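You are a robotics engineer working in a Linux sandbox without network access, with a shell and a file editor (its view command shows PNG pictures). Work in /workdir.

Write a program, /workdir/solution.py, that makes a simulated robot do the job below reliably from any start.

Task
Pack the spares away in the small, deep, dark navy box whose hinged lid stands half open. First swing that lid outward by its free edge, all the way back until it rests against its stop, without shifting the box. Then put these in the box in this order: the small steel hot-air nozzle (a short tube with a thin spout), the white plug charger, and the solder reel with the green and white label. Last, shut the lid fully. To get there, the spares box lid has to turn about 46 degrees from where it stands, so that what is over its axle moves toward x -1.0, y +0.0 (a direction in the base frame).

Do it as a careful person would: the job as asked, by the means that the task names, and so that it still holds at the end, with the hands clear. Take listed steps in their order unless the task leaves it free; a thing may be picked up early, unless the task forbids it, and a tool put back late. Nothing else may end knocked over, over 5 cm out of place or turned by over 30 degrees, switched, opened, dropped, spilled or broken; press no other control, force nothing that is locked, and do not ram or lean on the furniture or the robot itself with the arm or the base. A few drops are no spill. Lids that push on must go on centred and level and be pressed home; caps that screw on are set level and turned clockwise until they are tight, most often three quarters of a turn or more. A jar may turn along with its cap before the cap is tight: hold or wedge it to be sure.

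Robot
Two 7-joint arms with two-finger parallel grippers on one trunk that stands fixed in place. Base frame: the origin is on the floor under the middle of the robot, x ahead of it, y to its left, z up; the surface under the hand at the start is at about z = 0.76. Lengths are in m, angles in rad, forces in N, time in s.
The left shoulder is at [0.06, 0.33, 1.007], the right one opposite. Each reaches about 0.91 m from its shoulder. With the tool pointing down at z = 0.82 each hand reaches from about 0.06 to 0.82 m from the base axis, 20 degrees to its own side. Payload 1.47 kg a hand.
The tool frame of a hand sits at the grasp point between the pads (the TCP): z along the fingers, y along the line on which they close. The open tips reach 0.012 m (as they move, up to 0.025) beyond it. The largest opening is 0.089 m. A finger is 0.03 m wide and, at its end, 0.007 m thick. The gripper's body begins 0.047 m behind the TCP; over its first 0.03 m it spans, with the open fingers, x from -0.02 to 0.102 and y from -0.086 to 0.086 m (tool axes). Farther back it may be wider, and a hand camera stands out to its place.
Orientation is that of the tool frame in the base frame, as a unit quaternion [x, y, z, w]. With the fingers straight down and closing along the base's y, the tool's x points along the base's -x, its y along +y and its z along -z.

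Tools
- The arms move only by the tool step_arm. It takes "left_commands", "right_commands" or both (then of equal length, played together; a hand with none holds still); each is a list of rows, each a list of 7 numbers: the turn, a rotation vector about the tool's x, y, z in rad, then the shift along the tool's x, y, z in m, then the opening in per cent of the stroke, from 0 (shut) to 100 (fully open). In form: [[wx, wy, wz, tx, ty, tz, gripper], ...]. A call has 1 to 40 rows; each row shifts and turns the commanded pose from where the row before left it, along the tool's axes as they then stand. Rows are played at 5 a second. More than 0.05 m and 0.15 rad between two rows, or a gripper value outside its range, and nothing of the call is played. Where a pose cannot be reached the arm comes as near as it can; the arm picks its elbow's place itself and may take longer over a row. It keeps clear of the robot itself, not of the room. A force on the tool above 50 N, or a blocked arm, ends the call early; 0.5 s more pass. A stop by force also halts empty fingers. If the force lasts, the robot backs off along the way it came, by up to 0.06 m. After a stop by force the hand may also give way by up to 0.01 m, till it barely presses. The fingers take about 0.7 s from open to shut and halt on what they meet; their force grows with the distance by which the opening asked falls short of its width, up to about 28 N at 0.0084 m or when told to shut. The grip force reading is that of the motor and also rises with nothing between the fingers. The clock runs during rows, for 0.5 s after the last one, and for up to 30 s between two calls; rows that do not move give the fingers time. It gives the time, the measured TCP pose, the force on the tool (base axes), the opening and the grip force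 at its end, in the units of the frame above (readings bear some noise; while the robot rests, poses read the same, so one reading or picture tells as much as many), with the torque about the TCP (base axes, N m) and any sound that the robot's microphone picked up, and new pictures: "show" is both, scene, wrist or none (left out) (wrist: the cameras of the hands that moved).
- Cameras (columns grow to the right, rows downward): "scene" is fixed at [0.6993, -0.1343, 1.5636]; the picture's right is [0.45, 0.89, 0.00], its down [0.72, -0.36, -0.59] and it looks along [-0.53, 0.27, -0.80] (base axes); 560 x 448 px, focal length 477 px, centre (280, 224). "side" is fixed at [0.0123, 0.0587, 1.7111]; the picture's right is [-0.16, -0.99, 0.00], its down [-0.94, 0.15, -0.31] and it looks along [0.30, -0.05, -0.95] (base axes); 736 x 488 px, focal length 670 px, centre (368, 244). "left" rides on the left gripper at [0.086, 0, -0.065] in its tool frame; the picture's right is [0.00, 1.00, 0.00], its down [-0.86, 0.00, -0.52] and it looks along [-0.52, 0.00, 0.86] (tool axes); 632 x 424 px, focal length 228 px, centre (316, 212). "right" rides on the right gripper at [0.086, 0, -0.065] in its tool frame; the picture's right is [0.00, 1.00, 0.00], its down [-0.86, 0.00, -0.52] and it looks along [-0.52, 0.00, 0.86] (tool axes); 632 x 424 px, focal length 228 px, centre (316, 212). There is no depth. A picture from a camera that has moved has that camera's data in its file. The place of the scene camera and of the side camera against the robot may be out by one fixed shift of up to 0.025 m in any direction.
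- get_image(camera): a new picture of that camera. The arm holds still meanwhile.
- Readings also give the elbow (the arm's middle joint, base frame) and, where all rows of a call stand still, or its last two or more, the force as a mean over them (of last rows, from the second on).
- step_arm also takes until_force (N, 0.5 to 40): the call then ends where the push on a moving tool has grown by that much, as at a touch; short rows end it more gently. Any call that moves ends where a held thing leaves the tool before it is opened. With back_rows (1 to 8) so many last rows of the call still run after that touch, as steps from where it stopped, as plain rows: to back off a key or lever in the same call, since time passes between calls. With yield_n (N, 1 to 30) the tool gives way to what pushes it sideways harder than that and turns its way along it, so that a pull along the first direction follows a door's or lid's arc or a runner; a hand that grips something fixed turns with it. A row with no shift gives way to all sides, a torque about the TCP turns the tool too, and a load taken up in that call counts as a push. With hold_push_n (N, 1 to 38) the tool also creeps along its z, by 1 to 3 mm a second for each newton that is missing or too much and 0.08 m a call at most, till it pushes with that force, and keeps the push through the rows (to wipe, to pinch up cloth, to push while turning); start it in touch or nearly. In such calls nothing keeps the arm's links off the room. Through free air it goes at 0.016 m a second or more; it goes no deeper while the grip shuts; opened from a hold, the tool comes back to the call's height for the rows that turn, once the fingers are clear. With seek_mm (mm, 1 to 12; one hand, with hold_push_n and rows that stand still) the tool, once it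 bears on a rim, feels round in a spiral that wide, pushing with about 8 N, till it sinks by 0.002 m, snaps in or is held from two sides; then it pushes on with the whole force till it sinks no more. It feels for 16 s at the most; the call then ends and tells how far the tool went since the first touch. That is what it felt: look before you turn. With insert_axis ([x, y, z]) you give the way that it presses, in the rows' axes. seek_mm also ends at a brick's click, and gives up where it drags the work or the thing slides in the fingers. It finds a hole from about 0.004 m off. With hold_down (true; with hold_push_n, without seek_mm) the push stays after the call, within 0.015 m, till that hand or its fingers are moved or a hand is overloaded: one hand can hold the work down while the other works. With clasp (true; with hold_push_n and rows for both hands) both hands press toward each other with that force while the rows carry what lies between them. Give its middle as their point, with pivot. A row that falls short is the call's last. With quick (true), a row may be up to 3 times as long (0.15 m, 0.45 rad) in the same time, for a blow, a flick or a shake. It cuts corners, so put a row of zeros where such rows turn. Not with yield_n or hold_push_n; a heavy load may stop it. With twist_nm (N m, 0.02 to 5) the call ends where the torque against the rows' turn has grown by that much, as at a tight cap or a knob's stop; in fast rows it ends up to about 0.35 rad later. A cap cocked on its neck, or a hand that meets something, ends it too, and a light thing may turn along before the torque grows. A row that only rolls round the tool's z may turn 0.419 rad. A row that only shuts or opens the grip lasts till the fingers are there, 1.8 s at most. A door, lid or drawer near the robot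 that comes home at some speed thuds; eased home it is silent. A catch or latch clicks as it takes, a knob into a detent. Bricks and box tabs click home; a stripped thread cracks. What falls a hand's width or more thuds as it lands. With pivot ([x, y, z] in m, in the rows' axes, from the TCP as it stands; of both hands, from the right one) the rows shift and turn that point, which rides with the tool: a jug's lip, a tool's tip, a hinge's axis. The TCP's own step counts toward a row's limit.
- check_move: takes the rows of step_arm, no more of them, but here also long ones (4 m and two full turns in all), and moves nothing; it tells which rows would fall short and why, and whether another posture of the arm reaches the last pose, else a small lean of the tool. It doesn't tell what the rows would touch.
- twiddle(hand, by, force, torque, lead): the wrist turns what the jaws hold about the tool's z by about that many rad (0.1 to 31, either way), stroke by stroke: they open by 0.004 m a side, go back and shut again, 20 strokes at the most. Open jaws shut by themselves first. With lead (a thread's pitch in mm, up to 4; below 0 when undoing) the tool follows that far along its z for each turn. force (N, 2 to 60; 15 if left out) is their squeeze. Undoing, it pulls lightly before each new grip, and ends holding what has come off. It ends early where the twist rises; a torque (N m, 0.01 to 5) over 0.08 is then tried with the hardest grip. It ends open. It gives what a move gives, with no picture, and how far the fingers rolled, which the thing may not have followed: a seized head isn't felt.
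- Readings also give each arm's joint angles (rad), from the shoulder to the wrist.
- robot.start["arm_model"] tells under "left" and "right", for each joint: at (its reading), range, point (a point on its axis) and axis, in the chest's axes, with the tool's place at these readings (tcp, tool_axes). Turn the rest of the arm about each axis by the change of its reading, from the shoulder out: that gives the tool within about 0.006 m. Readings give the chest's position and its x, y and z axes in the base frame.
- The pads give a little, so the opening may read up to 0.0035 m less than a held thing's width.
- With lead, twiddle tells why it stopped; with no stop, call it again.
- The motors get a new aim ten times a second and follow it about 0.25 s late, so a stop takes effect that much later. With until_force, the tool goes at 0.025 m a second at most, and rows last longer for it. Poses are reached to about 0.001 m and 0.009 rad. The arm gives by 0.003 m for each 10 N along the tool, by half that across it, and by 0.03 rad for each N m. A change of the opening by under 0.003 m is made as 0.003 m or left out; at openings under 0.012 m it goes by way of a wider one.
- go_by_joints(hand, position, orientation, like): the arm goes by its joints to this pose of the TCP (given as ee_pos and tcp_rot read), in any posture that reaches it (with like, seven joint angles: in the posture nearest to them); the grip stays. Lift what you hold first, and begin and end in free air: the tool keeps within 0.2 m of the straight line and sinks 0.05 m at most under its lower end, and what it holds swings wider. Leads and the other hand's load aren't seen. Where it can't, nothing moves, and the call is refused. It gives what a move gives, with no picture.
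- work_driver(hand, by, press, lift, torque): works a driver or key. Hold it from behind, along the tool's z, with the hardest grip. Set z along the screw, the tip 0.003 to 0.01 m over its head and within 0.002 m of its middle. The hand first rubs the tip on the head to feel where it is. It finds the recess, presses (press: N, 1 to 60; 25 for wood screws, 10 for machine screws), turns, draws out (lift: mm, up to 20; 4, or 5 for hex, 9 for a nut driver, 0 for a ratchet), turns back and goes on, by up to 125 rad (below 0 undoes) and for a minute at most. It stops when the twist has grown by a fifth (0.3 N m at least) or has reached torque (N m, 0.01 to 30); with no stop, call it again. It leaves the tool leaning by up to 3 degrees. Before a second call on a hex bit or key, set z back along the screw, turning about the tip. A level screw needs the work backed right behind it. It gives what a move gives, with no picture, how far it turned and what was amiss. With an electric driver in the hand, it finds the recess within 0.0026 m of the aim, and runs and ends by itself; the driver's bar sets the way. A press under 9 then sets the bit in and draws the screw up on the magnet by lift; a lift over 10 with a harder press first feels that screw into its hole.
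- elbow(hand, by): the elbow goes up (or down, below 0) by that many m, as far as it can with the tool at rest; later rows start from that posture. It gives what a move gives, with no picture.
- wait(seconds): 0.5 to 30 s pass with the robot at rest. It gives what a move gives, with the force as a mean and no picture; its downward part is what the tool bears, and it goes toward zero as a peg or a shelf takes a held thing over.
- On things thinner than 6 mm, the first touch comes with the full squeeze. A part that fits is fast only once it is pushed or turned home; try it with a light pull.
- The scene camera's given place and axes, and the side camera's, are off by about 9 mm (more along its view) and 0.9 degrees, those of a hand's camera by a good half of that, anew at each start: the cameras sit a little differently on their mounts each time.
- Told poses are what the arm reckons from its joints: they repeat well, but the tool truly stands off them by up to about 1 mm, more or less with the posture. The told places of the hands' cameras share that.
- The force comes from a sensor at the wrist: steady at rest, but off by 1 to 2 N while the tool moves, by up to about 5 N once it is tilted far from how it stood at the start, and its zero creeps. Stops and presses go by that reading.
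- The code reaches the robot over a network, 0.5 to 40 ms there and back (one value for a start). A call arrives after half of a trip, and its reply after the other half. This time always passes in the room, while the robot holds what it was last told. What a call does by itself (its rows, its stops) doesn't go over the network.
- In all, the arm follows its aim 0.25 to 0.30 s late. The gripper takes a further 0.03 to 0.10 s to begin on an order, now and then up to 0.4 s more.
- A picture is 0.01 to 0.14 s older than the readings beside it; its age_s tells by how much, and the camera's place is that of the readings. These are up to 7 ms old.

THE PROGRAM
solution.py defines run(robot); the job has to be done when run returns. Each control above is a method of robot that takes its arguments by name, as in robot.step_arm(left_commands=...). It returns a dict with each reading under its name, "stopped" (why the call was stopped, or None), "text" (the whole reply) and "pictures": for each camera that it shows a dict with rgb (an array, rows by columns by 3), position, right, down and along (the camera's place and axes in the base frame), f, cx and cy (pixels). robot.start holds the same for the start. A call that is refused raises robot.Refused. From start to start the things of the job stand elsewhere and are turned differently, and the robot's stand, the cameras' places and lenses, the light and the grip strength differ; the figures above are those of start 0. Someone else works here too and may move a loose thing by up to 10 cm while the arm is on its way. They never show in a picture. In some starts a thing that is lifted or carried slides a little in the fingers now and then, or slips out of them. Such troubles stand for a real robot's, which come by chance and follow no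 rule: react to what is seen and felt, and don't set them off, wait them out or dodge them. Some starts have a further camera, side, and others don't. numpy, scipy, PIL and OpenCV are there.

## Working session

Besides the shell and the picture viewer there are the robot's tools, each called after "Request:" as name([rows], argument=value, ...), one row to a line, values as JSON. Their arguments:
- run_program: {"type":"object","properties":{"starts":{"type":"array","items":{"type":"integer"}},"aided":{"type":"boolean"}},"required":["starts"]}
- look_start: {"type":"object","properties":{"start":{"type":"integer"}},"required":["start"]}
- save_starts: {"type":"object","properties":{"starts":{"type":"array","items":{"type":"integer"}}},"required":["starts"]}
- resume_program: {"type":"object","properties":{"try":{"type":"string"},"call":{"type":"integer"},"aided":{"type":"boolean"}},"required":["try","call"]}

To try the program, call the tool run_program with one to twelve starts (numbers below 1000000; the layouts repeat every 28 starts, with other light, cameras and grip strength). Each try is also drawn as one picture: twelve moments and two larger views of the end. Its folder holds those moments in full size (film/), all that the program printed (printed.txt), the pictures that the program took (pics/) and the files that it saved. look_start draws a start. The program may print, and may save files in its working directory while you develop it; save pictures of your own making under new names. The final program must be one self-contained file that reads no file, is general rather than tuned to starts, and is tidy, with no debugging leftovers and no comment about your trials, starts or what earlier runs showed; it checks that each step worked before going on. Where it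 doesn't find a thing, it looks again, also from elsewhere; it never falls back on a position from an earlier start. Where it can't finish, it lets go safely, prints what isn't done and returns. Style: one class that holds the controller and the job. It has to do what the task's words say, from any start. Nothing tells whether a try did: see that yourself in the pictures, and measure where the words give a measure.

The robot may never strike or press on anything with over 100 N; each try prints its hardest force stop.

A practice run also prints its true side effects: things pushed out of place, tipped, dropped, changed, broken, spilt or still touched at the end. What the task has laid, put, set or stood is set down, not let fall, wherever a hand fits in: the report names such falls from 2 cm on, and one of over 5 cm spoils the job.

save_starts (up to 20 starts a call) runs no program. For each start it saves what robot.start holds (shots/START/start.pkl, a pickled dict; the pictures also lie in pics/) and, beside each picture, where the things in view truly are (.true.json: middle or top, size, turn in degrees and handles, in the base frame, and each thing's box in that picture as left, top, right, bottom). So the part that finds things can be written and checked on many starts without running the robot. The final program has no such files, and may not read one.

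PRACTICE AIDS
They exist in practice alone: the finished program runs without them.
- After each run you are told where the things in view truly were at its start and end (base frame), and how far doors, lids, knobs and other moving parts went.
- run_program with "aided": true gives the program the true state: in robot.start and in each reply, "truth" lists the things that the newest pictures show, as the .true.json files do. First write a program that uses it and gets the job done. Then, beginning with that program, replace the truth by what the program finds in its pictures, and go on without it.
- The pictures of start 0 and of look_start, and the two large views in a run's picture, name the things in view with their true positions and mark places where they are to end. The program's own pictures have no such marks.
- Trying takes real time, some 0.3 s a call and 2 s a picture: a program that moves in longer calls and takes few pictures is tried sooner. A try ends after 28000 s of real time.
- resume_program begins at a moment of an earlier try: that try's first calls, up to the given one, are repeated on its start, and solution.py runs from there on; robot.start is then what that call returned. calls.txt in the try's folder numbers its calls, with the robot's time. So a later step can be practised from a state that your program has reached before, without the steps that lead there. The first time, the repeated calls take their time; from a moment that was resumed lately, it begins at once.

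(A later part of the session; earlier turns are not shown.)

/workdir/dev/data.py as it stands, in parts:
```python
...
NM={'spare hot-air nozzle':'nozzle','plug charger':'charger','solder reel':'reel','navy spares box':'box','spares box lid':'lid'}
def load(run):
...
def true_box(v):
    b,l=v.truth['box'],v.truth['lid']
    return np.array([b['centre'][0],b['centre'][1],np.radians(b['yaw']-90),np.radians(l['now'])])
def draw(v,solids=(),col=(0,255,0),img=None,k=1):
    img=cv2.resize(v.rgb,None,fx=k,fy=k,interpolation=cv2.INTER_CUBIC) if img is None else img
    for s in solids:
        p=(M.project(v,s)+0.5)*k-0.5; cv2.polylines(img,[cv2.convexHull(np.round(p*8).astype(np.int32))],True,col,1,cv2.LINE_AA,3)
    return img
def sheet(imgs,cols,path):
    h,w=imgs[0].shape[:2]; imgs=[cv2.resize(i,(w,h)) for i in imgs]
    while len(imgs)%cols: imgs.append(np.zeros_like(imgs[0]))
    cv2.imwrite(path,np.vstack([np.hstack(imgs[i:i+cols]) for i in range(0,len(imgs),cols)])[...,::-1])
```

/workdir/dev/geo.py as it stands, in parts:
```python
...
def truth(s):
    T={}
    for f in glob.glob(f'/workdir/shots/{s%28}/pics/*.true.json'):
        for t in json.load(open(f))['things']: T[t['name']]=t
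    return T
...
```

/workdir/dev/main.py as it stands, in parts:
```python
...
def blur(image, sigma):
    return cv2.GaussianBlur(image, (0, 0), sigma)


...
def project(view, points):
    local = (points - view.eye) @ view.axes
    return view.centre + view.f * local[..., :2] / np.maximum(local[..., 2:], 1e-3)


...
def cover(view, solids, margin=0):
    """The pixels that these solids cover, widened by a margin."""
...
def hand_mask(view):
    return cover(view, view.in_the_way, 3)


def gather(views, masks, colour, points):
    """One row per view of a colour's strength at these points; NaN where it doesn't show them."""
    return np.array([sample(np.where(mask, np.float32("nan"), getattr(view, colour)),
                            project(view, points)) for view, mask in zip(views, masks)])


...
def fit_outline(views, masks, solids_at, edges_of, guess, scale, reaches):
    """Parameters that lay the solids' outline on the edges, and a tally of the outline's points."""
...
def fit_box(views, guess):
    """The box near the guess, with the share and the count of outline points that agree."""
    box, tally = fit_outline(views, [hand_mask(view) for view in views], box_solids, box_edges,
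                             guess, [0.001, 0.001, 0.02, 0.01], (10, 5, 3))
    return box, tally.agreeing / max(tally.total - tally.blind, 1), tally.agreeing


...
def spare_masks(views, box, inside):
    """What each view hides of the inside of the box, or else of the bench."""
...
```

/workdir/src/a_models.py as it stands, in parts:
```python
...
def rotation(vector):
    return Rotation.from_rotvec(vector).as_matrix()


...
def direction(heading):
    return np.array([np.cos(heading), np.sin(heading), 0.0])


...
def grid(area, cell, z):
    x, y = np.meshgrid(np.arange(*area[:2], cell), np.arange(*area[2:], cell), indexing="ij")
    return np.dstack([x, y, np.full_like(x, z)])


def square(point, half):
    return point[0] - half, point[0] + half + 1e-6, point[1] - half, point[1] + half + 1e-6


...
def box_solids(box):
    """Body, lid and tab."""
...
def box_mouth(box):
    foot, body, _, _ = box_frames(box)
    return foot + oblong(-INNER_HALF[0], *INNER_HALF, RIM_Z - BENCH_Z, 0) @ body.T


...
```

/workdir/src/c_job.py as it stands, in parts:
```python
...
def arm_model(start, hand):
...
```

View /tmp/o.png

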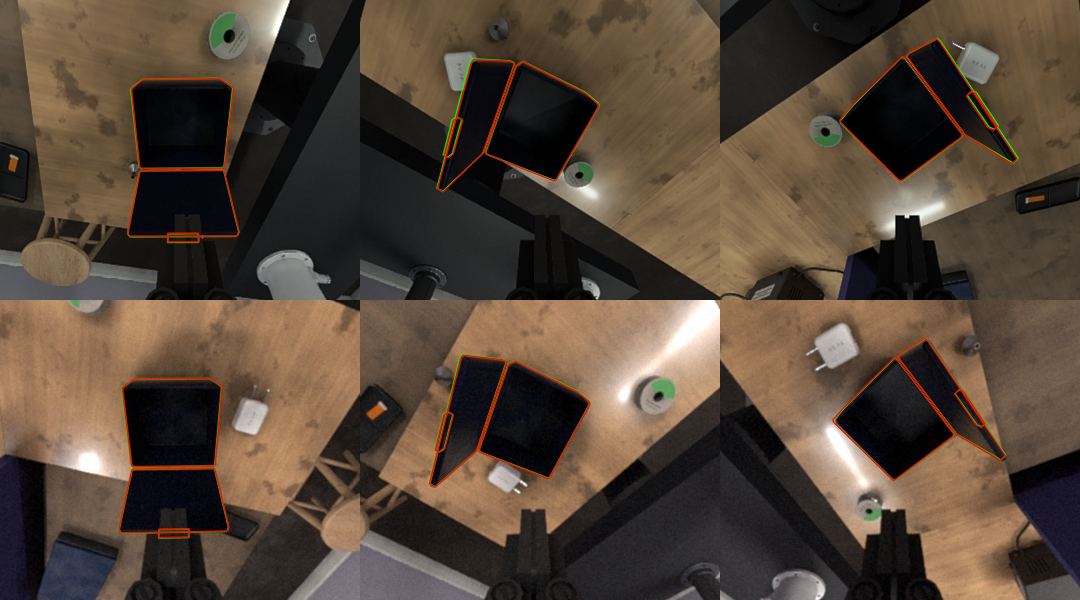

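```bash
cd /workdir; cat > /tmp/a.py <<'X'
import sys; sys.path.insert(0,'/workdir/dev')
from data import *
ims=[]
for r in ('009_start2','010_start0','010_start4','010_start9','010_start18'):
    V=load(r); seen=set()
    for v in V:
        if 'observe' in v.tag or 'survey' in v.tag: continue
        tb=true_box(v); b,sh,c=M.fit_box([v],tb)
        mv=np.linalg.norm(M.box_mouth(b)-M.box_mouth(tb),axis=1).max()
        key=(v.tag,round(v.tcp[2],2),round(v.tcp[0],2))
        if key in seen: continue
        seen.add(key)
        bad=c>30 and (sh<0.6 or mv>0.004)
        if bad or sh<0.7: print(r,v.n,v.tag,'z%.2f share %.2f n %d moved %.1f ang %.1f'%(v.tcp[2],sh,c,mv*1e3,np.degrees(b[3]-tb[3])))
        if bad: ims.append(draw(v,M.box_solids(b),(255,0,0),draw(v,M.box_solids(tb))))
sheet([cv2.resize(i,None,fx=.6,fy=.6,interpolation=cv2.INTER_AREA) for i in ims[:9]],3,'/tmp/o.png')
X
python /tmp/a.py; grep -n "None\|did" runs/010_start0/trace.txt | head -0; sed -n 44,62p runs/010_start0/trace.txt | cut -c1-170
```

```text
009_start2 64 pack/pick/look z0.84 share 0.49 n 44 moved 2.6 ang 5.4
009_start2 104 pack/put_in_box/look z0.90 share 0.59 n 133 moved 1.7 ang -0.4
010_start0 36 pack/put_in_box/look z0.92 share 0.68 n 142 moved 2.8 ang 0.3
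010_start0 127 pack/pick/look z0.84 share 0.92 n 49 moved 12.9 ang 1.2
010_start4 77 pack/pick/look z0.84 share 0.57 n 86 moved 2.4 ang -6.3
010_start9 16 open_lid/stroke/look z1.03 share 0.76 n 81 moved 4.9 ang 2.0
010_start18 29 pack/pick/look z0.85 share 0.56 n 138 moved 1.2 ang -0.7
44 t90.4 pack/find/observe/move left n16 [0.3373, 0.0617, 1.0292] gap 0.0120 F[0.0, 0.3, 0.2] q[1.2, -0.3, -0.4, 2.2, -0.1, 1.3, 1.4] el1.30 
45 PIC pack/find/observe/look [(' box lid', [0.276, 0.058, 0.884], 100.0, None), ('r nozzle', [0.357, 0.024, 0.781], -83.0, 0), ('ares box', [0.338, 0.061, 0.797], 93.0, 
46 t97.7 pack/find/observe/move left n33 [0.3375, 0.0618, 1.0297] gap 0.0120 F[0.0, 0.3, 0.1] q[2.0, -0.7, -1.0, 2.1, -0.6, 1.4, -2.5] el1.25 
47 PIC pack/find/observe/look [(' box lid', [0.276, 0.058, 0.884], 100.0, None), ('r nozzle', [0.357, 0.024, 0.781], -83.0, 0), ('ares box', [0.338, 0.061, 0.797], 93.0, 
48 t99.1 pack/find/observe/move left n1 [0.3376, 0.0619, 1.0296] gap 0.0120 F[-0.1, 0.1, 0.1] q[2.0, -0.7, -1.0, 2.1, -0.5, 1.4, -2.5] el1.25 
49 PIC pack/find/observe/look [(' box lid', [0.276, 0.058, 0.884], 100.0, None), ('r nozzle', [0.357, 0.024, 0.781], -83.0, 0), ('ares box', [0.338, 0.061, 0.797], 93.0, 
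50 t103.0 pack/find/observe/move left n16 [0.338, 0.0617, 1.0302] gap 0.0120 F[0.0, 0.2, 0.0] q[1.6, -0.4, -0.7, 2.2, -0.3, 1.3, -0.8] el1.29 
51 PIC pack/find/observe/look [(' box lid', [0.276, 0.058, 0.884], 100.0, None), ('r nozzle', [0.357, 0.024, 0.781], -83.0, 0), ('ares box', [0.338, 0.061, 0.797], 93.0, 
52 t106.8 pack/find/observe/move left n16 [0.3379, 0.0617, 1.0293] gap 0.0120 F[0.1, -0.1, 0.1] q[1.2, -0.3, -0.4, 2.2, -0.1, 1.3, 1.1] el1.30 
53 PIC pack/find/observe/look [(' box lid', [0.276, 0.058, 0.884], 100.0, None), ('r nozzle', [0.357, 0.024, 0.781], -83.0, 0), ('ares box', [0.338, 0.061, 0.797], 93.0, 
54 t113.4 pack/find/survey/move left n23 [0.3398, 0.1597, 1.1014] gap 0.0120 F[0.0, 0.0, -0.1] q[1.8, -0.9, -0.8, 2.1, -0.6, 1.7, -1.6] el1.23 
55 PIC pack/find/survey/look [(' box lid', [0.276, 0.058, 0.884], 100.0, None), ('r nozzle', [0.357, 0.024, 0.781], -83.0, 0), ('ares box', [0.338, 0.061, 0.797], 93.0, 0
56 t116.7 pack/find/survey/move left n13 [0.4803, -0.0607, 1.0791] gap 0.0120 F[0.0, -0.1, 0.4] q[1.6, 0.5, -1.2, 1.4, 0.5, 1.4, -0.8] el1.26 
57 PIC pack/find/survey/look [(' box lid', [0.276, 0.058, 0.884], 100.0, None), ('r nozzle', [0.357, 0.024, 0.781], -83.0, 0), ('ares box', [0.338, 0.061, 0.797], 93.0, 0
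58 t120.5 pack/find/survey/move left n15 [0.5798, 0.0994, 1.08] gap 0.0120 F[0.3, -0.1, -0.1] q[1.6, 0.8, -1.6, 1.5, 0.6, 1.4, 0.7] el1.21 
59 PIC pack/find/survey/look [(' box lid', [0.276, 0.058, 0.884], 100.0, None), ('r nozzle', [0.357, 0.024, 0.781], -83.0, 0), ('ares box', [0.338, 0.061, 0.797], 93.0, 0
60 t124.3 pack/find/survey/use/park/move left n12 [0.3423, 0.481, 1.1195] gap 0.0120 F[0.0, 0.1, 0.0] q[2.1, 0.6, -2.8, 2.1, 0.2, 1.6, -0.7] el1.28 
61 t129.3 pack/find/survey/move right n22 [0.3405, -0.1598, 1.1001] gap 0.0887 F[0.1, 0.6, 0.0] q[1.8, -0.9, -0.8, 2.1, -0.6, 1.7, -1.6] el1.23 
62 PIC pack/find/survey/look [(' box lid', [0.276, 0.058, 0.884], 100.0, None), ('r nozzle', [0.357, 0.024, 0.781], -83.0, 0), ('ares box', [0.338, 0.061, 0.797], 93.0, 0
```

View /tmp/o.png

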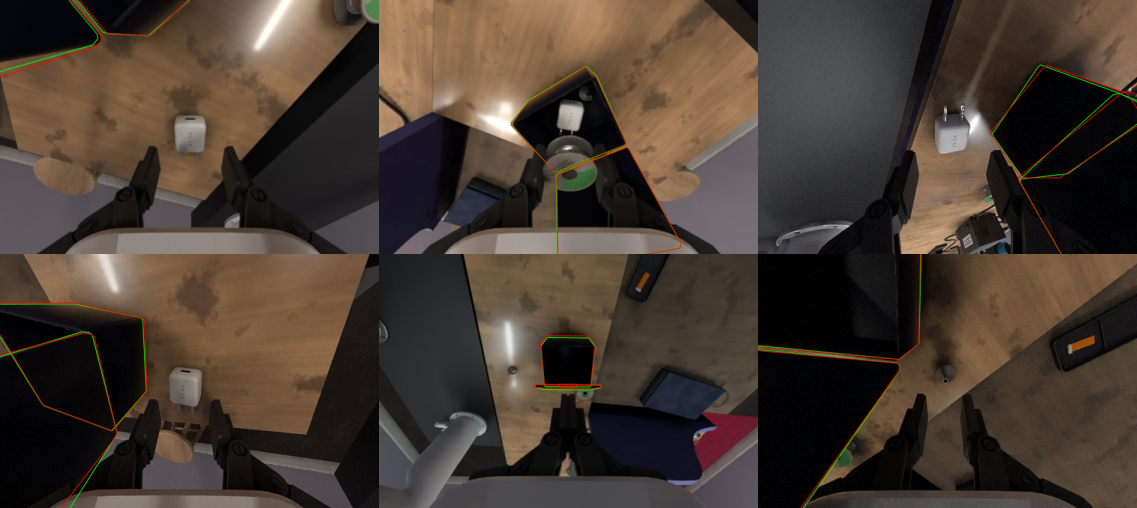

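```bash
cd /workdir; grep -v PIC runs/010_start0/trace.txt | sed -n '/^73 /,/^92 /p' | cut -c1-170; echo; grep -v PIC runs/010_start4/trace.txt | grep -B2 -A1 back_off | cut -c1-170 | head -20; cat > /tmp/a.py <<'X'
import sys; sys.path.insert(0,'/workdir/dev')
from data import *
s,c=pickle.load(open('/workdir/runs/010_start0/calls.pkl','rb'))
print(np.round(s['arm_model']['right']['range'],2).tolist())
for i in range(72,80):
    if c[i][0]=='step_arm': print(i+1,[l[:300] for l in c[i][2]['text'].split('\n') if not l.startswith(('left','right','chest','time'))])
X
python /tmp/a.py
```

```text
93 t209.5 pack/pick/move left n11 [0.3475, 0.201, 1.0292] gap 0.0459 F[-0.3, 0.1, 0.3] q[2.1, 1.5, -2.4, 2.5, 1.0, 1.8, 0.8] el1.06 
95 t210.9 pack/pick/move left n7 [0.3716, 0.1965, 0.9478] gap 0.0459 F[-0.3, -0.2, 0.0] q[2.1, 1.7, -2.2, 2.6, 1.3, 1.7, 0.8] el1.01 
96 t212.2 back_off/rise/move left n4 [0.3478, 0.2016, 1.031] gap 0.0459 F[0.0, 0.1, 0.1] q[2.1, 1.5, -2.4, 2.5, 1.0, 1.8, 0.8] el1.05 
97 t213.4 pack/find/observe/move left n3 [0.4223, 0.1818, 1.0301] gap 0.0459 F[-0.1, -0.3, -0.3] q[1.8, 1.3, -2.2, 2.1, 1.0, 1.9, 0.9] el1.12 
[[-3.05, 3.05], [-2.02, 2.06], [-3.05, 3.05], [-0.05, 3.16], [-3.05, 3.05], [-1.66, 3.11], [-3.05, 3.05]]
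74 []
75 []
76 []
77 []
79 []
```

```bash
cd /workdir; awk '$1>=66 && $1<=84 && $2!="PIC"' runs/010_start0/trace.txt | cut -c1-160; echo; awk '$1>=84 && $1<=95 && $2!="PIC"' runs/010_start4/trace.txt | cut -c1-160;  cat > /tmp/a.py <<'X'
import sys; sys.path.insert(0,'/workdir/dev')
from data import *
s,c=pickle.load(open('/workdir/runs/010_start4/calls.pkl','rb'))
print(c[94][2]['text'])
X
python /tmp/a.py
```

```text
67 t140.7 pack/find/observe/use/park/move right n12 [0.3395, -0.4803, 1.121] gap 0.0887 F[0.4, 0.5, 0.2] q[2.0, 0.6, -2.7, 2.1, 0.2, 1.6, -0.7] el1.28 
68 t143.6 pack/find/observe/move left n11 [0.3377, 0.0629, 1.0284] gap 0.0120 F[-0.1, 0.3, -0.1] q[2.3, 1.0, -2.1, 2.1, 0.8, 1.7, 0.0] el1.18 
70 t148.2 pack/find/observe/move left n16 [0.3371, 0.0629, 1.0308] gap 0.0120 F[0.0, 0.0, -0.2] q[2.1, 1.4, -2.2, 2.1, 1.0, 2.0, 1.8] el1.10 
72 t155.5 pack/find/observe/move left n33 [0.3375, 0.0631, 1.0303] gap 0.0120 F[-0.1, 0.1, 0.1] q[2.7, 0.6, -2.2, 2.2, 0.5, 1.4, -2.0] el1.26 
74 t161.2 pack/pick/use/park/move left n18 [0.3376, 0.4804, 1.1208] gap 0.0120 F[0.2, 0.2, -0.1] q[1.9, 0.6, -2.6, 2.1, 0.3, 1.6, -0.8] el1.27 
75 t165.6 pack/pick/move right n21 [0.1719, 0.0199, 1.04] gap 0.0600 F[0.6, 0.4, -1.1] q[2.8, 1.0, -2.0, 2.0, 0.6, 1.8, -1.1] el1.18 
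76 t169.9 pack/find/observe/use/park/move right n14 [0.3387, -0.4804, 1.1195] gap 0.0600 F[-0.1, 0.3, 0.0] q[2.0, 0.6, -2.7, 2.1, 0.2, 1.6, -0.7] el1.28 
77 t173.5 pack/find/observe/move left n13 [0.2152, 0.0098, 1.0301] gap 0.0120 F[0.0, 0.3, 0.2] q[2.6, 1.2, -2.2, 2.2, 0.9, 1.8, 0.2] el1.14 
79 t177.3 pack/find/observe/move left n16 [0.2157, 0.0106, 1.0304] gap 0.0120 F[0.1, 0.1, 0.0] q[2.6, 1.2, -2.2, 2.2, 0.9, 1.8, 2.2] el1.14 
81 t184.6 pack/find/observe/move left n33 [0.2155, 0.0105, 1.0304] gap 0.0120 F[-0.1, 0.2, 0.0] q[2.8, 1.0, -2.2, 2.2, 0.7, 1.7, -1.9] el1.19 
83 t193.6 pack/find/observe/survey/move left n39 [0.2796, 0.12, 1.1011] gap 0.0120 F[-0.2, 0.3, 0.1] q[2.1, 1.3, -2.5, 2.1, 0.8, 2.1, 2.4] el1.12 

85 t184.8 pack/find/observe/use/park/move left n18 [0.3396, 0.4802, 1.1199] gap 0.0459 F[-0.3, -0.2, -0.1] q[2.1, 0.6, -2.8, 2.1, 0.2, 1.6, -0.7] el1.28 
86 t188.8 pack/find/observe/move right n17 [0.4198, 0.1841, 1.0305] gap 0.0888 F[0.2, 0.2, -0.2] q[0.6, 0.6, 0.6, 1.0, -0.3, 1.5, 0.4] el1.22 
88 t193.3 pack/find/observe/move right n16 [0.4225, 0.1809, 1.0309] gap 0.0888 F[-0.2, -0.2, 0.3] q[0.8, 0.6, 0.2, 1.1, -0.1, 1.5, 2.3] el1.23 
90 t200.5 pack/find/observe/move right n33 [0.4231, 0.1814, 1.0309] gap 0.0888 F[0.5, 0.2, -0.1] q[0.5, 0.7, 0.9, 1.0, -0.5, 1.6, -1.8] el1.20 
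92 t206.8 pack/pick/use/park/move right n23 [0.3411, -0.4804, 1.1228] gap 0.0888 F[0.2, 0.0, 0.2] q[-0.9, -0.5, 0.3, 2.1, 0.1, 1.6, -0.6] el1.28 
93 t209.5 pack/pick/move left n11 [0.3475, 0.201, 1.0292] gap 0.0459 F[-0.3, 0.1, 0.3] q[2.1, 1.5, -2.4, 2.5, 1.0, 1.8, 0.8] el1.06 
95 t210.9 pack/pick/move left n7 [0.3716, 0.1965, 0.9478] gap 0.0459 F[-0.3, -0.2, 0.0] q[2.1, 1.7, -2.2, 2.6, 1.3, 1.7, 0.8] el1.01 
time_s: 210.9
left_ee_pos: [0.3716, 0.1965, 0.9478]
left_tcp_rot: [0.767, 0.626, 0.085, 0.108]
left_wrist_force: [-0.3, -0.2, 0.0]
left_ft_torque: [0.04, -0.05, 0.0]
left_finger_gap: 0.0459
left_gripper_force: 0.0
left_joint angles: [2.087, 1.651, -2.182, 2.62, 1.264, 1.738, 0.82]
left_elbow: [-0.0482, 0.0531, 1.0139]
left hand out of reach, approached as far as the arm can: row 4 (row 4: the arm would meet the robot's body; short by 0.028 m and 0.0 rad)
right_ee_pos: [0.3415, -0.4801, 1.1225]
right_tcp_rot: [1.0, 0.003, 0.002, 0.001]
right_wrist_force: [0.5, -0.1, 0.3]
right_ft_torque: [0.02, 0.07, 0.0]
right_finger_gap: 0.0888
right_gripper_force: 0.1
right_joint angles: [-0.859, -0.541, 0.255, 2.073, 0.131, 1.592, -0.642]
right_elbow: [0.0, -0.2402, 1.284]
left joints allow a turn about the tool's z of: [0.175, 0.0]
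chest position: [-0.0001, 0.0001, 1.0072]
chest axes: [[1.0, 0.0, 0.0], [0.0, 1.0, 0.0], [0.0, 0.0, 1.0]]
```

```bash
cd /workdir
cat > /tmp/a.py <<'X'
import sys,json; sys.path.insert(0,'/workdir/dev')
from data import *
np.set_printoptions(precision=3,suppress=True,linewidth=150)
s=pickle.load(open('/workdir/shots/0/start.pkl','rb'))
for h in ('left','right'):
    a=M.arm_model(s,h)
    # zero configuration
    turned,shift=np.eye(3),np.zeros(3); P=[];A=[]
    for p,ax,own in zip(a.points,a.axes,M.rotation(a.axes*(0-a.at)[:,None])):
        P.append(turned@p+shift);A.append(turned@ax); turned,shift=turned@own,shift+turned@(p-own@p)
    print(h); print(np.c_[P,A]); print(turned@a.tcp+shift); print(turned@a.tool)
rows=[]
for k in range(28):
    T={}
    for f in os.listdir(f'/workdir/shots/{k}/pics') if os.path.isdir(f'/workdir/shots/{k}/pics') else []:
        if f.endswith('.true.json'):
            d=json.load(open(f'/workdir/shots/{k}/pics/'+f)); d=d if isinstance(d,list) else d.get('things',d)
            for t in d:
                if t['name'] in NM: T[NM[t['name']]]=t
    st=pickle.load(open(f'/workdir/shots/{k}/start.pkl','rb'))
    out=[]
    for n in ('box','nozzle','charger','reel'):
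        if n in T:
            c=np.array(T[n]['centre'][:2]); out.append('%s(%.2f,%.2f) %.2f/%.2f'%(n[0],*c,np.linalg.norm(c-[.06,.33]),np.linalg.norm(c-[.06,-.33])))
    if max(T[n]['centre'][0] for n in T)>0.54 or min(T[n]['centre'][0] for n in T)<0.26: print(k,' '.join(out),np.round(st['chest position'],2))
X
python /tmp/a.py
```

```text
left
[[ 0.06   0.33   1.007  0.     0.    -1.   ]
 [ 0.06   0.33   1.007 -0.     1.     0.   ]
 [ 0.06   0.33   1.3    0.     0.    -1.   ]
 [ 0.112  0.33   1.3   -0.     1.     0.   ]
 [ 0.035  0.33   1.642  0.     0.    -1.   ]
 [ 0.035  0.33   1.642 -0.     1.    -0.   ]
 [-0.041  0.33   1.739  0.    -0.    -1.   ]]
[-0.042  0.33   1.889]
[[-1.  0. -0.]
 [-0. -1.  0.]
 [-0.  0.  1.]]
right
[[ 0.06  -0.33   1.007  0.     0.     1.   ]
 [ 0.06  -0.33   1.007 -0.001  1.     0.   ]
 [ 0.06  -0.33   1.3    0.     0.     1.   ]
 [ 0.113 -0.33   1.3   -0.     1.    -0.   ]
 [ 0.035 -0.33   1.643 -0.    -0.     1.   ]
 [ 0.035 -0.33   1.643 -0.     1.     0.   ]
 [-0.041 -0.33   1.74  -0.    -0.     1.   ]]
[-0.041 -0.33   1.889]
[[-1.  0. -0.]
 [-0. -1. -0.]
 [-0. -0.  1.]]
0 b(0.34,0.06) 0.39/0.48 n(0.29,0.17) 0.28/0.55 c(0.21,0.02) 0.35/0.38 r(0.40,-0.16) 0.60/0.38 [-0.    0.    1.01]
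2 b(0.42,-0.02) 0.51/0.48 n(0.42,0.22) 0.38/0.66 c(0.42,0.13) 0.41/0.59 r(0.25,-0.06) 0.44/0.33 [-0.   -0.    1.01]
3 b(0.46,-0.04) 0.54/0.49 n(0.58,-0.00) 0.62/0.61 c(0.42,0.07) 0.45/0.54 r(0.35,-0.17) 0.58/0.33 [-0.   -0.    1.01]
9 b(0.40,-0.02) 0.49/0.46 n(0.25,-0.07) 0.45/0.32 c(0.29,0.21) 0.26/0.58 r(0.46,-0.12) 0.60/0.45 [0.   0.   1.01]
10 b(0.38,-0.03) 0.48/0.44 n(0.24,0.23) 0.21/0.59 c(0.51,0.21) 0.46/0.70 r(0.37,-0.18) 0.60/0.35 [0.   0.   1.01]
12 b(0.48,0.07) 0.49/0.57 n(0.29,0.04) 0.37/0.44 c(0.31,0.16) 0.30/0.55 r(0.26,-0.08) 0.46/0.32 [ 0.   -0.    1.01]
13 b(0.63,0.03) 0.65/0.68 n(0.49,0.21) 0.45/0.69 c(0.70,0.23) 0.65/0.85 r(0.70,-0.20) 0.83/0.65 [ 0.   -0.    1.01]
14 b(0.46,-0.07) 0.56/0.48 n(0.38,0.15) 0.37/0.58 c(0.56,0.08) 0.56/0.65 r(0.40,-0.17) 0.61/0.38 [-0.    0.    1.01]
19 b(0.36,-0.01) 0.45/0.44 n(0.46,0.01) 0.51/0.52 c(0.21,0.12) 0.26/0.47 r(0.39,-0.16) 0.59/0.37 [-0.    0.    1.01]
23 b(0.23,0.01) 0.37/0.38 n(0.44,0.14) 0.42/0.61 c(0.39,0.20) 0.35/0.62 r(0.44,-0.04) 0.53/0.48 [-0.   -0.    1.01]
24 b(0.47,0.05) 0.50/0.56 n(0.54,0.16) 0.51/0.69 c(0.33,0.14) 0.33/0.54 r(0.37,-0.20) 0.61/0.34 [-0.    0.    1.01]
26 b(0.45,-0.06) 0.55/0.47 n(0.46,0.07) 0.47/0.56 c(0.40,0.06) 0.43/0.51 r(0.26,0.01) 0.37/0.39 [0.   0.   1.01]
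```

```bash
cd /workdir; cat > /tmp/a.py <<'X'
import sys; sys.path.insert(0,'/workdir/dev')
from data import *
ims=[]
for r in ('009_start2','010_start0','010_start4'):
    V=load(r)
    k=[i for i,v in enumerate(V) if 'put_in_box' in v.tag][0]
    later=[v for v in V[k+1:] if 'put_in_box' in v.tag]
    for v in V[k+1:k+4]+[V[k]]+later[:1]:
        c=np.array(v.truth['nozzle']['centre']); p=M.project(v,c).astype(int)
        im=np.pad(v.rgb,((60,60),(60,60),(0,0)))[p[1]+60-30:p[1]+60+30,p[0]+60-30:p[0]+60+30]
        im=(255*(im/255.)**0.6).astype(np.uint8)
        ims.append(cv2.resize(im,None,fx=3.6,fy=3.6,interpolation=cv2.INTER_CUBIC))
    while len(ims)%5: ims.append(ims[0]*0)
sheet(ims,5,'/tmp/o.png')
X
python /tmp/a.py
```

```text
(no output)
```

View /tmp/o.png

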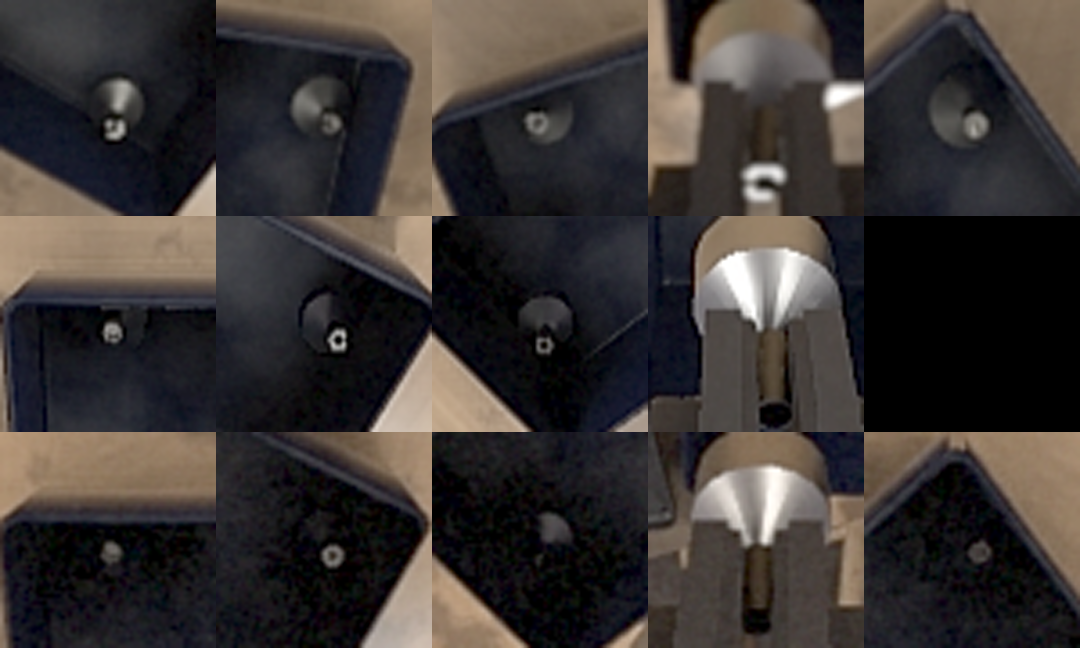

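```bash
cd /workdir; cat > /tmp/a.py <<'X'
import sys; sys.path.insert(0,'/workdir/dev')
from data import *
import glob
def wood_share(v,box,m=3):
    sol=M.box_solids(box)
    ins=cv2.erode(M.cover(v,[M.box_mouth(box),sol[1]]),np.ones((2*m+1,)*2,np.uint8))&(1-M.hand_mask(v))
    return (v.wood*ins>0.5).sum(),ins.sum()
rng=np.random.default_rng(0)
for r in ['009_start2']+['010_start%d'%k for k in (0,1,3,4,6,9,18)]:
    V=load(r)
    for v in V:
        red=v.linear**(1/2.2); v.glint=M.blur(red,0.7)-M.blur(red,3)
    out=[];i=0
    while i<len(V):
        if V[i].tag.endswith('observe/look') and np.linalg.norm(V[i].tcp[:2]-true_box(V[i])[:2])<0.02:
            vs=V[i:i+3]; i+=3; tb=true_box(vs[0]); c=np.array(vs[0].truth['nozzle']['centre']); ch=np.array(vs[0].truth['charger']['centre'])
            if tb[3]<1 or np.linalg.norm(ch[:2]-tb[:2])<0.05: continue
            inb=np.linalg.norm(c[:2]-tb[:2])<0.06
            pl=M.grid(M.square(tb,0.07),0.001,0.798); g=np.sort(np.nan_to_num(M.gather(vs,M.spare_masks(vs,tb,True),'glint',pl)),0)[-2]
            k=g.argmax(); out.append('%s%.3f'%('IN(%.0fmm)'%(1e3*np.linalg.norm(pl.reshape(-1,3)[k][:2]-c[:2])) if inb else 'out',g.max()))
        else: i+=1
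    print(r,out[:7])
    w=[];w5=[];w10=[]
    for v in V:
        tb=true_box(v); 
        if 'put_in' in v.tag: continue
        w.append(wood_share(v,tb)[0])
        if 'survey' not in v.tag:
            d=np.r_[M.direction(rng.uniform(0,7))[:2],0,0]
            w5.append(wood_share(v,tb+0.005*d)[0]); w10.append(wood_share(v,tb+0.01*d)[0])
    print('   true max',max(w),'5mm',np.percentile(w5,[10,50]),'10mm',np.percentile(w10,[10,50]))
X
python /tmp/a.py
```

```text
009_start2 ['out0.019', 'IN(1mm)0.250', 'IN(2mm)0.347']
   true max 1019 5mm [ 0.  45.5] 10mm [ 44.1 282.5]
010_start0 ['out0.042', 'IN(3mm)0.357', 'IN(1mm)0.371', 'IN(2mm)0.268', 'IN(2mm)0.364']
   true max 497 5mm [ 0.  28.5] 10mm [  2.5 258.5]
010_start1 ['out0.022']
   true max 170 5mm [ 41.7 113. ] 10mm [ 93. 466.]
010_start3 ['out0.026']
   true max 70 5mm [ 6.3 59. ] 10mm [245.1 350. ]
010_start4 ['out0.019', 'IN(3mm)0.244', 'IN(2mm)0.259', 'IN(0mm)0.180', 'IN(1mm)0.131', 'IN(2mm)0.342', 'IN(1mm)0.178']
   true max 126 5mm [ 0. 38.] 10mm [ 50.4 213. ]
010_start6 ['out0.021']
   true max 25 5mm [ 0.6 91.5] 10mm [ 65.2 319. ]
010_start9 ['out0.021']
   true max 299 5mm [16.4 81.5] 10mm [173.7 323.5]
010_start18 ['out0.038', 'out0.031', 'out0.028', 'out0.038', 'out0.033', 'out0.029', 'out0.032']
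   true max 63 5mm [  4.3 106.5] 10mm [158.8 436.5]
```

```bash
cd /workdir; cat > /tmp/a.py <<'X'
import sys; sys.path.insert(0,'/workdir/dev')
from data import *
rng=np.random.default_rng(0)
R={}
for r in ['009_start2']+['010_start%d'%k for k in (0,1,3,4,6,9,18)]:
    V=load(r); seen=set()
    for v in V:
        if 'observe' in v.tag or 'survey' in v.tag: continue
        key=(v.tag,round(v.tcp[2],2),round(v.tcp[0],2))
        if key in seen: continue
        seen.add(key); tb=true_box(v)
        for d in (0,0.005,0.01,0.03,0.06):
            g=tb+d*np.r_[M.direction(rng.uniform(0,7))[:2],0,0]
            x,t=M.fit_outline([v],[M.hand_mask(v)],lambda p:M.box_solids([*p,*g[2:]]),M.box_edges,g[:2],[0.001,0.001],(10,5,3))
            R.setdefault((v.tag.split('/')[-2],'low' if v.tcp[2]<0.88 else 'high'),{}).setdefault(d,[]).append((t.agreeing/max(t.total-t.blind,1),t.total-t.blind,1e3*np.linalg.norm(x-g[:2])))
for k,D in R.items():
    print(k)
    for d,L in D.items():
        L=np.array(L); L=L[L[:,1]>40]
        print('  d',d,len(L),'share',np.percentile(L[:,0],[0,50,100]).round(2),'moved',np.percentile(L[:,2],[0,50,100]).round(1),'alarm %.2f'%np.mean((L[:,0]<0.35)|(L[:,2]>4)))
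X
python /tmp/a.py
```

```text
('stroke', 'high')
  d 0 12 share [0.62 0.89 1.  ] moved [0.1 0.8 1.7] alarm 0.00
  d 0.005 12 share [0.62 0.89 1.  ] moved [3.7 4.8 6.1] alarm 0.92
  d 0.01 12 share [0.62 0.89 1.  ] moved [ 8.9 10.  11.5] alarm 1.00
  d 0.03 11 share [0.05 0.29 0.62] moved [ 1.5  9.6 23.1] alarm 1.00
  d 0.06 11 share [0.   0.07 0.55] moved [ 0.   5.7 33.1] alarm 1.00
('pick', 'high')
  d 0 10 share [0.7  0.89 1.  ] moved [0.3 1.3 2.2] alarm 0.00
  d 0.005 10 share [0.69 0.89 1.  ] moved [3.4 4.9 6.7] alarm 0.90
  d 0.01 10 share [0.6  0.88 1.  ] moved [ 8.6 10.2 12.2] alarm 1.00
  d 0.03 9 share [0.   0.84 0.97] moved [ 0.  29.2 32. ] alarm 1.00
  d 0.06 9 share [0.02 0.17 0.31] moved [ 0.6 11.2 21. ] alarm 1.00
('pick', 'low')
  d 0 10 share [0.42 0.73 0.95] moved [0.5 1.4 3.9] alarm 0.00
  d 0.005 10 share [0.41 0.73 0.95] moved [2.  4.5 7.1] alarm 0.60
  d 0.01 9 share [0.47 0.74 0.95] moved [ 2.9  9.  11.6] alarm 0.89
  d 0.03 4 share [0.   0.26 0.93] moved [ 0.   8.6 29.9] alarm 1.00
  d 0.06 5 share [0.   0.02 0.62] moved [ 0.   1.6 15.1] alarm 1.00
('put_in_box', 'high')
  d 0 7 share [0.59 0.66 0.8 ] moved [0.6 1.1 2.3] alarm 0.00
  d 0.005 7 share [0.58 0.66 0.8 ] moved [3.3 5.8 6.8] alarm 0.86
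  d 0.01 7 share [0.43 0.66 0.8 ] moved [ 6.1  9.9 11. ] alarm 1.00
  d 0.03 6 share [0.03 0.13 0.46] moved [ 3.2  7.2 15.9] alarm 0.83
  d 0.06 7 share [0.01 0.09 0.44] moved [4.3 6.6 9.5] alarm 1.00
```

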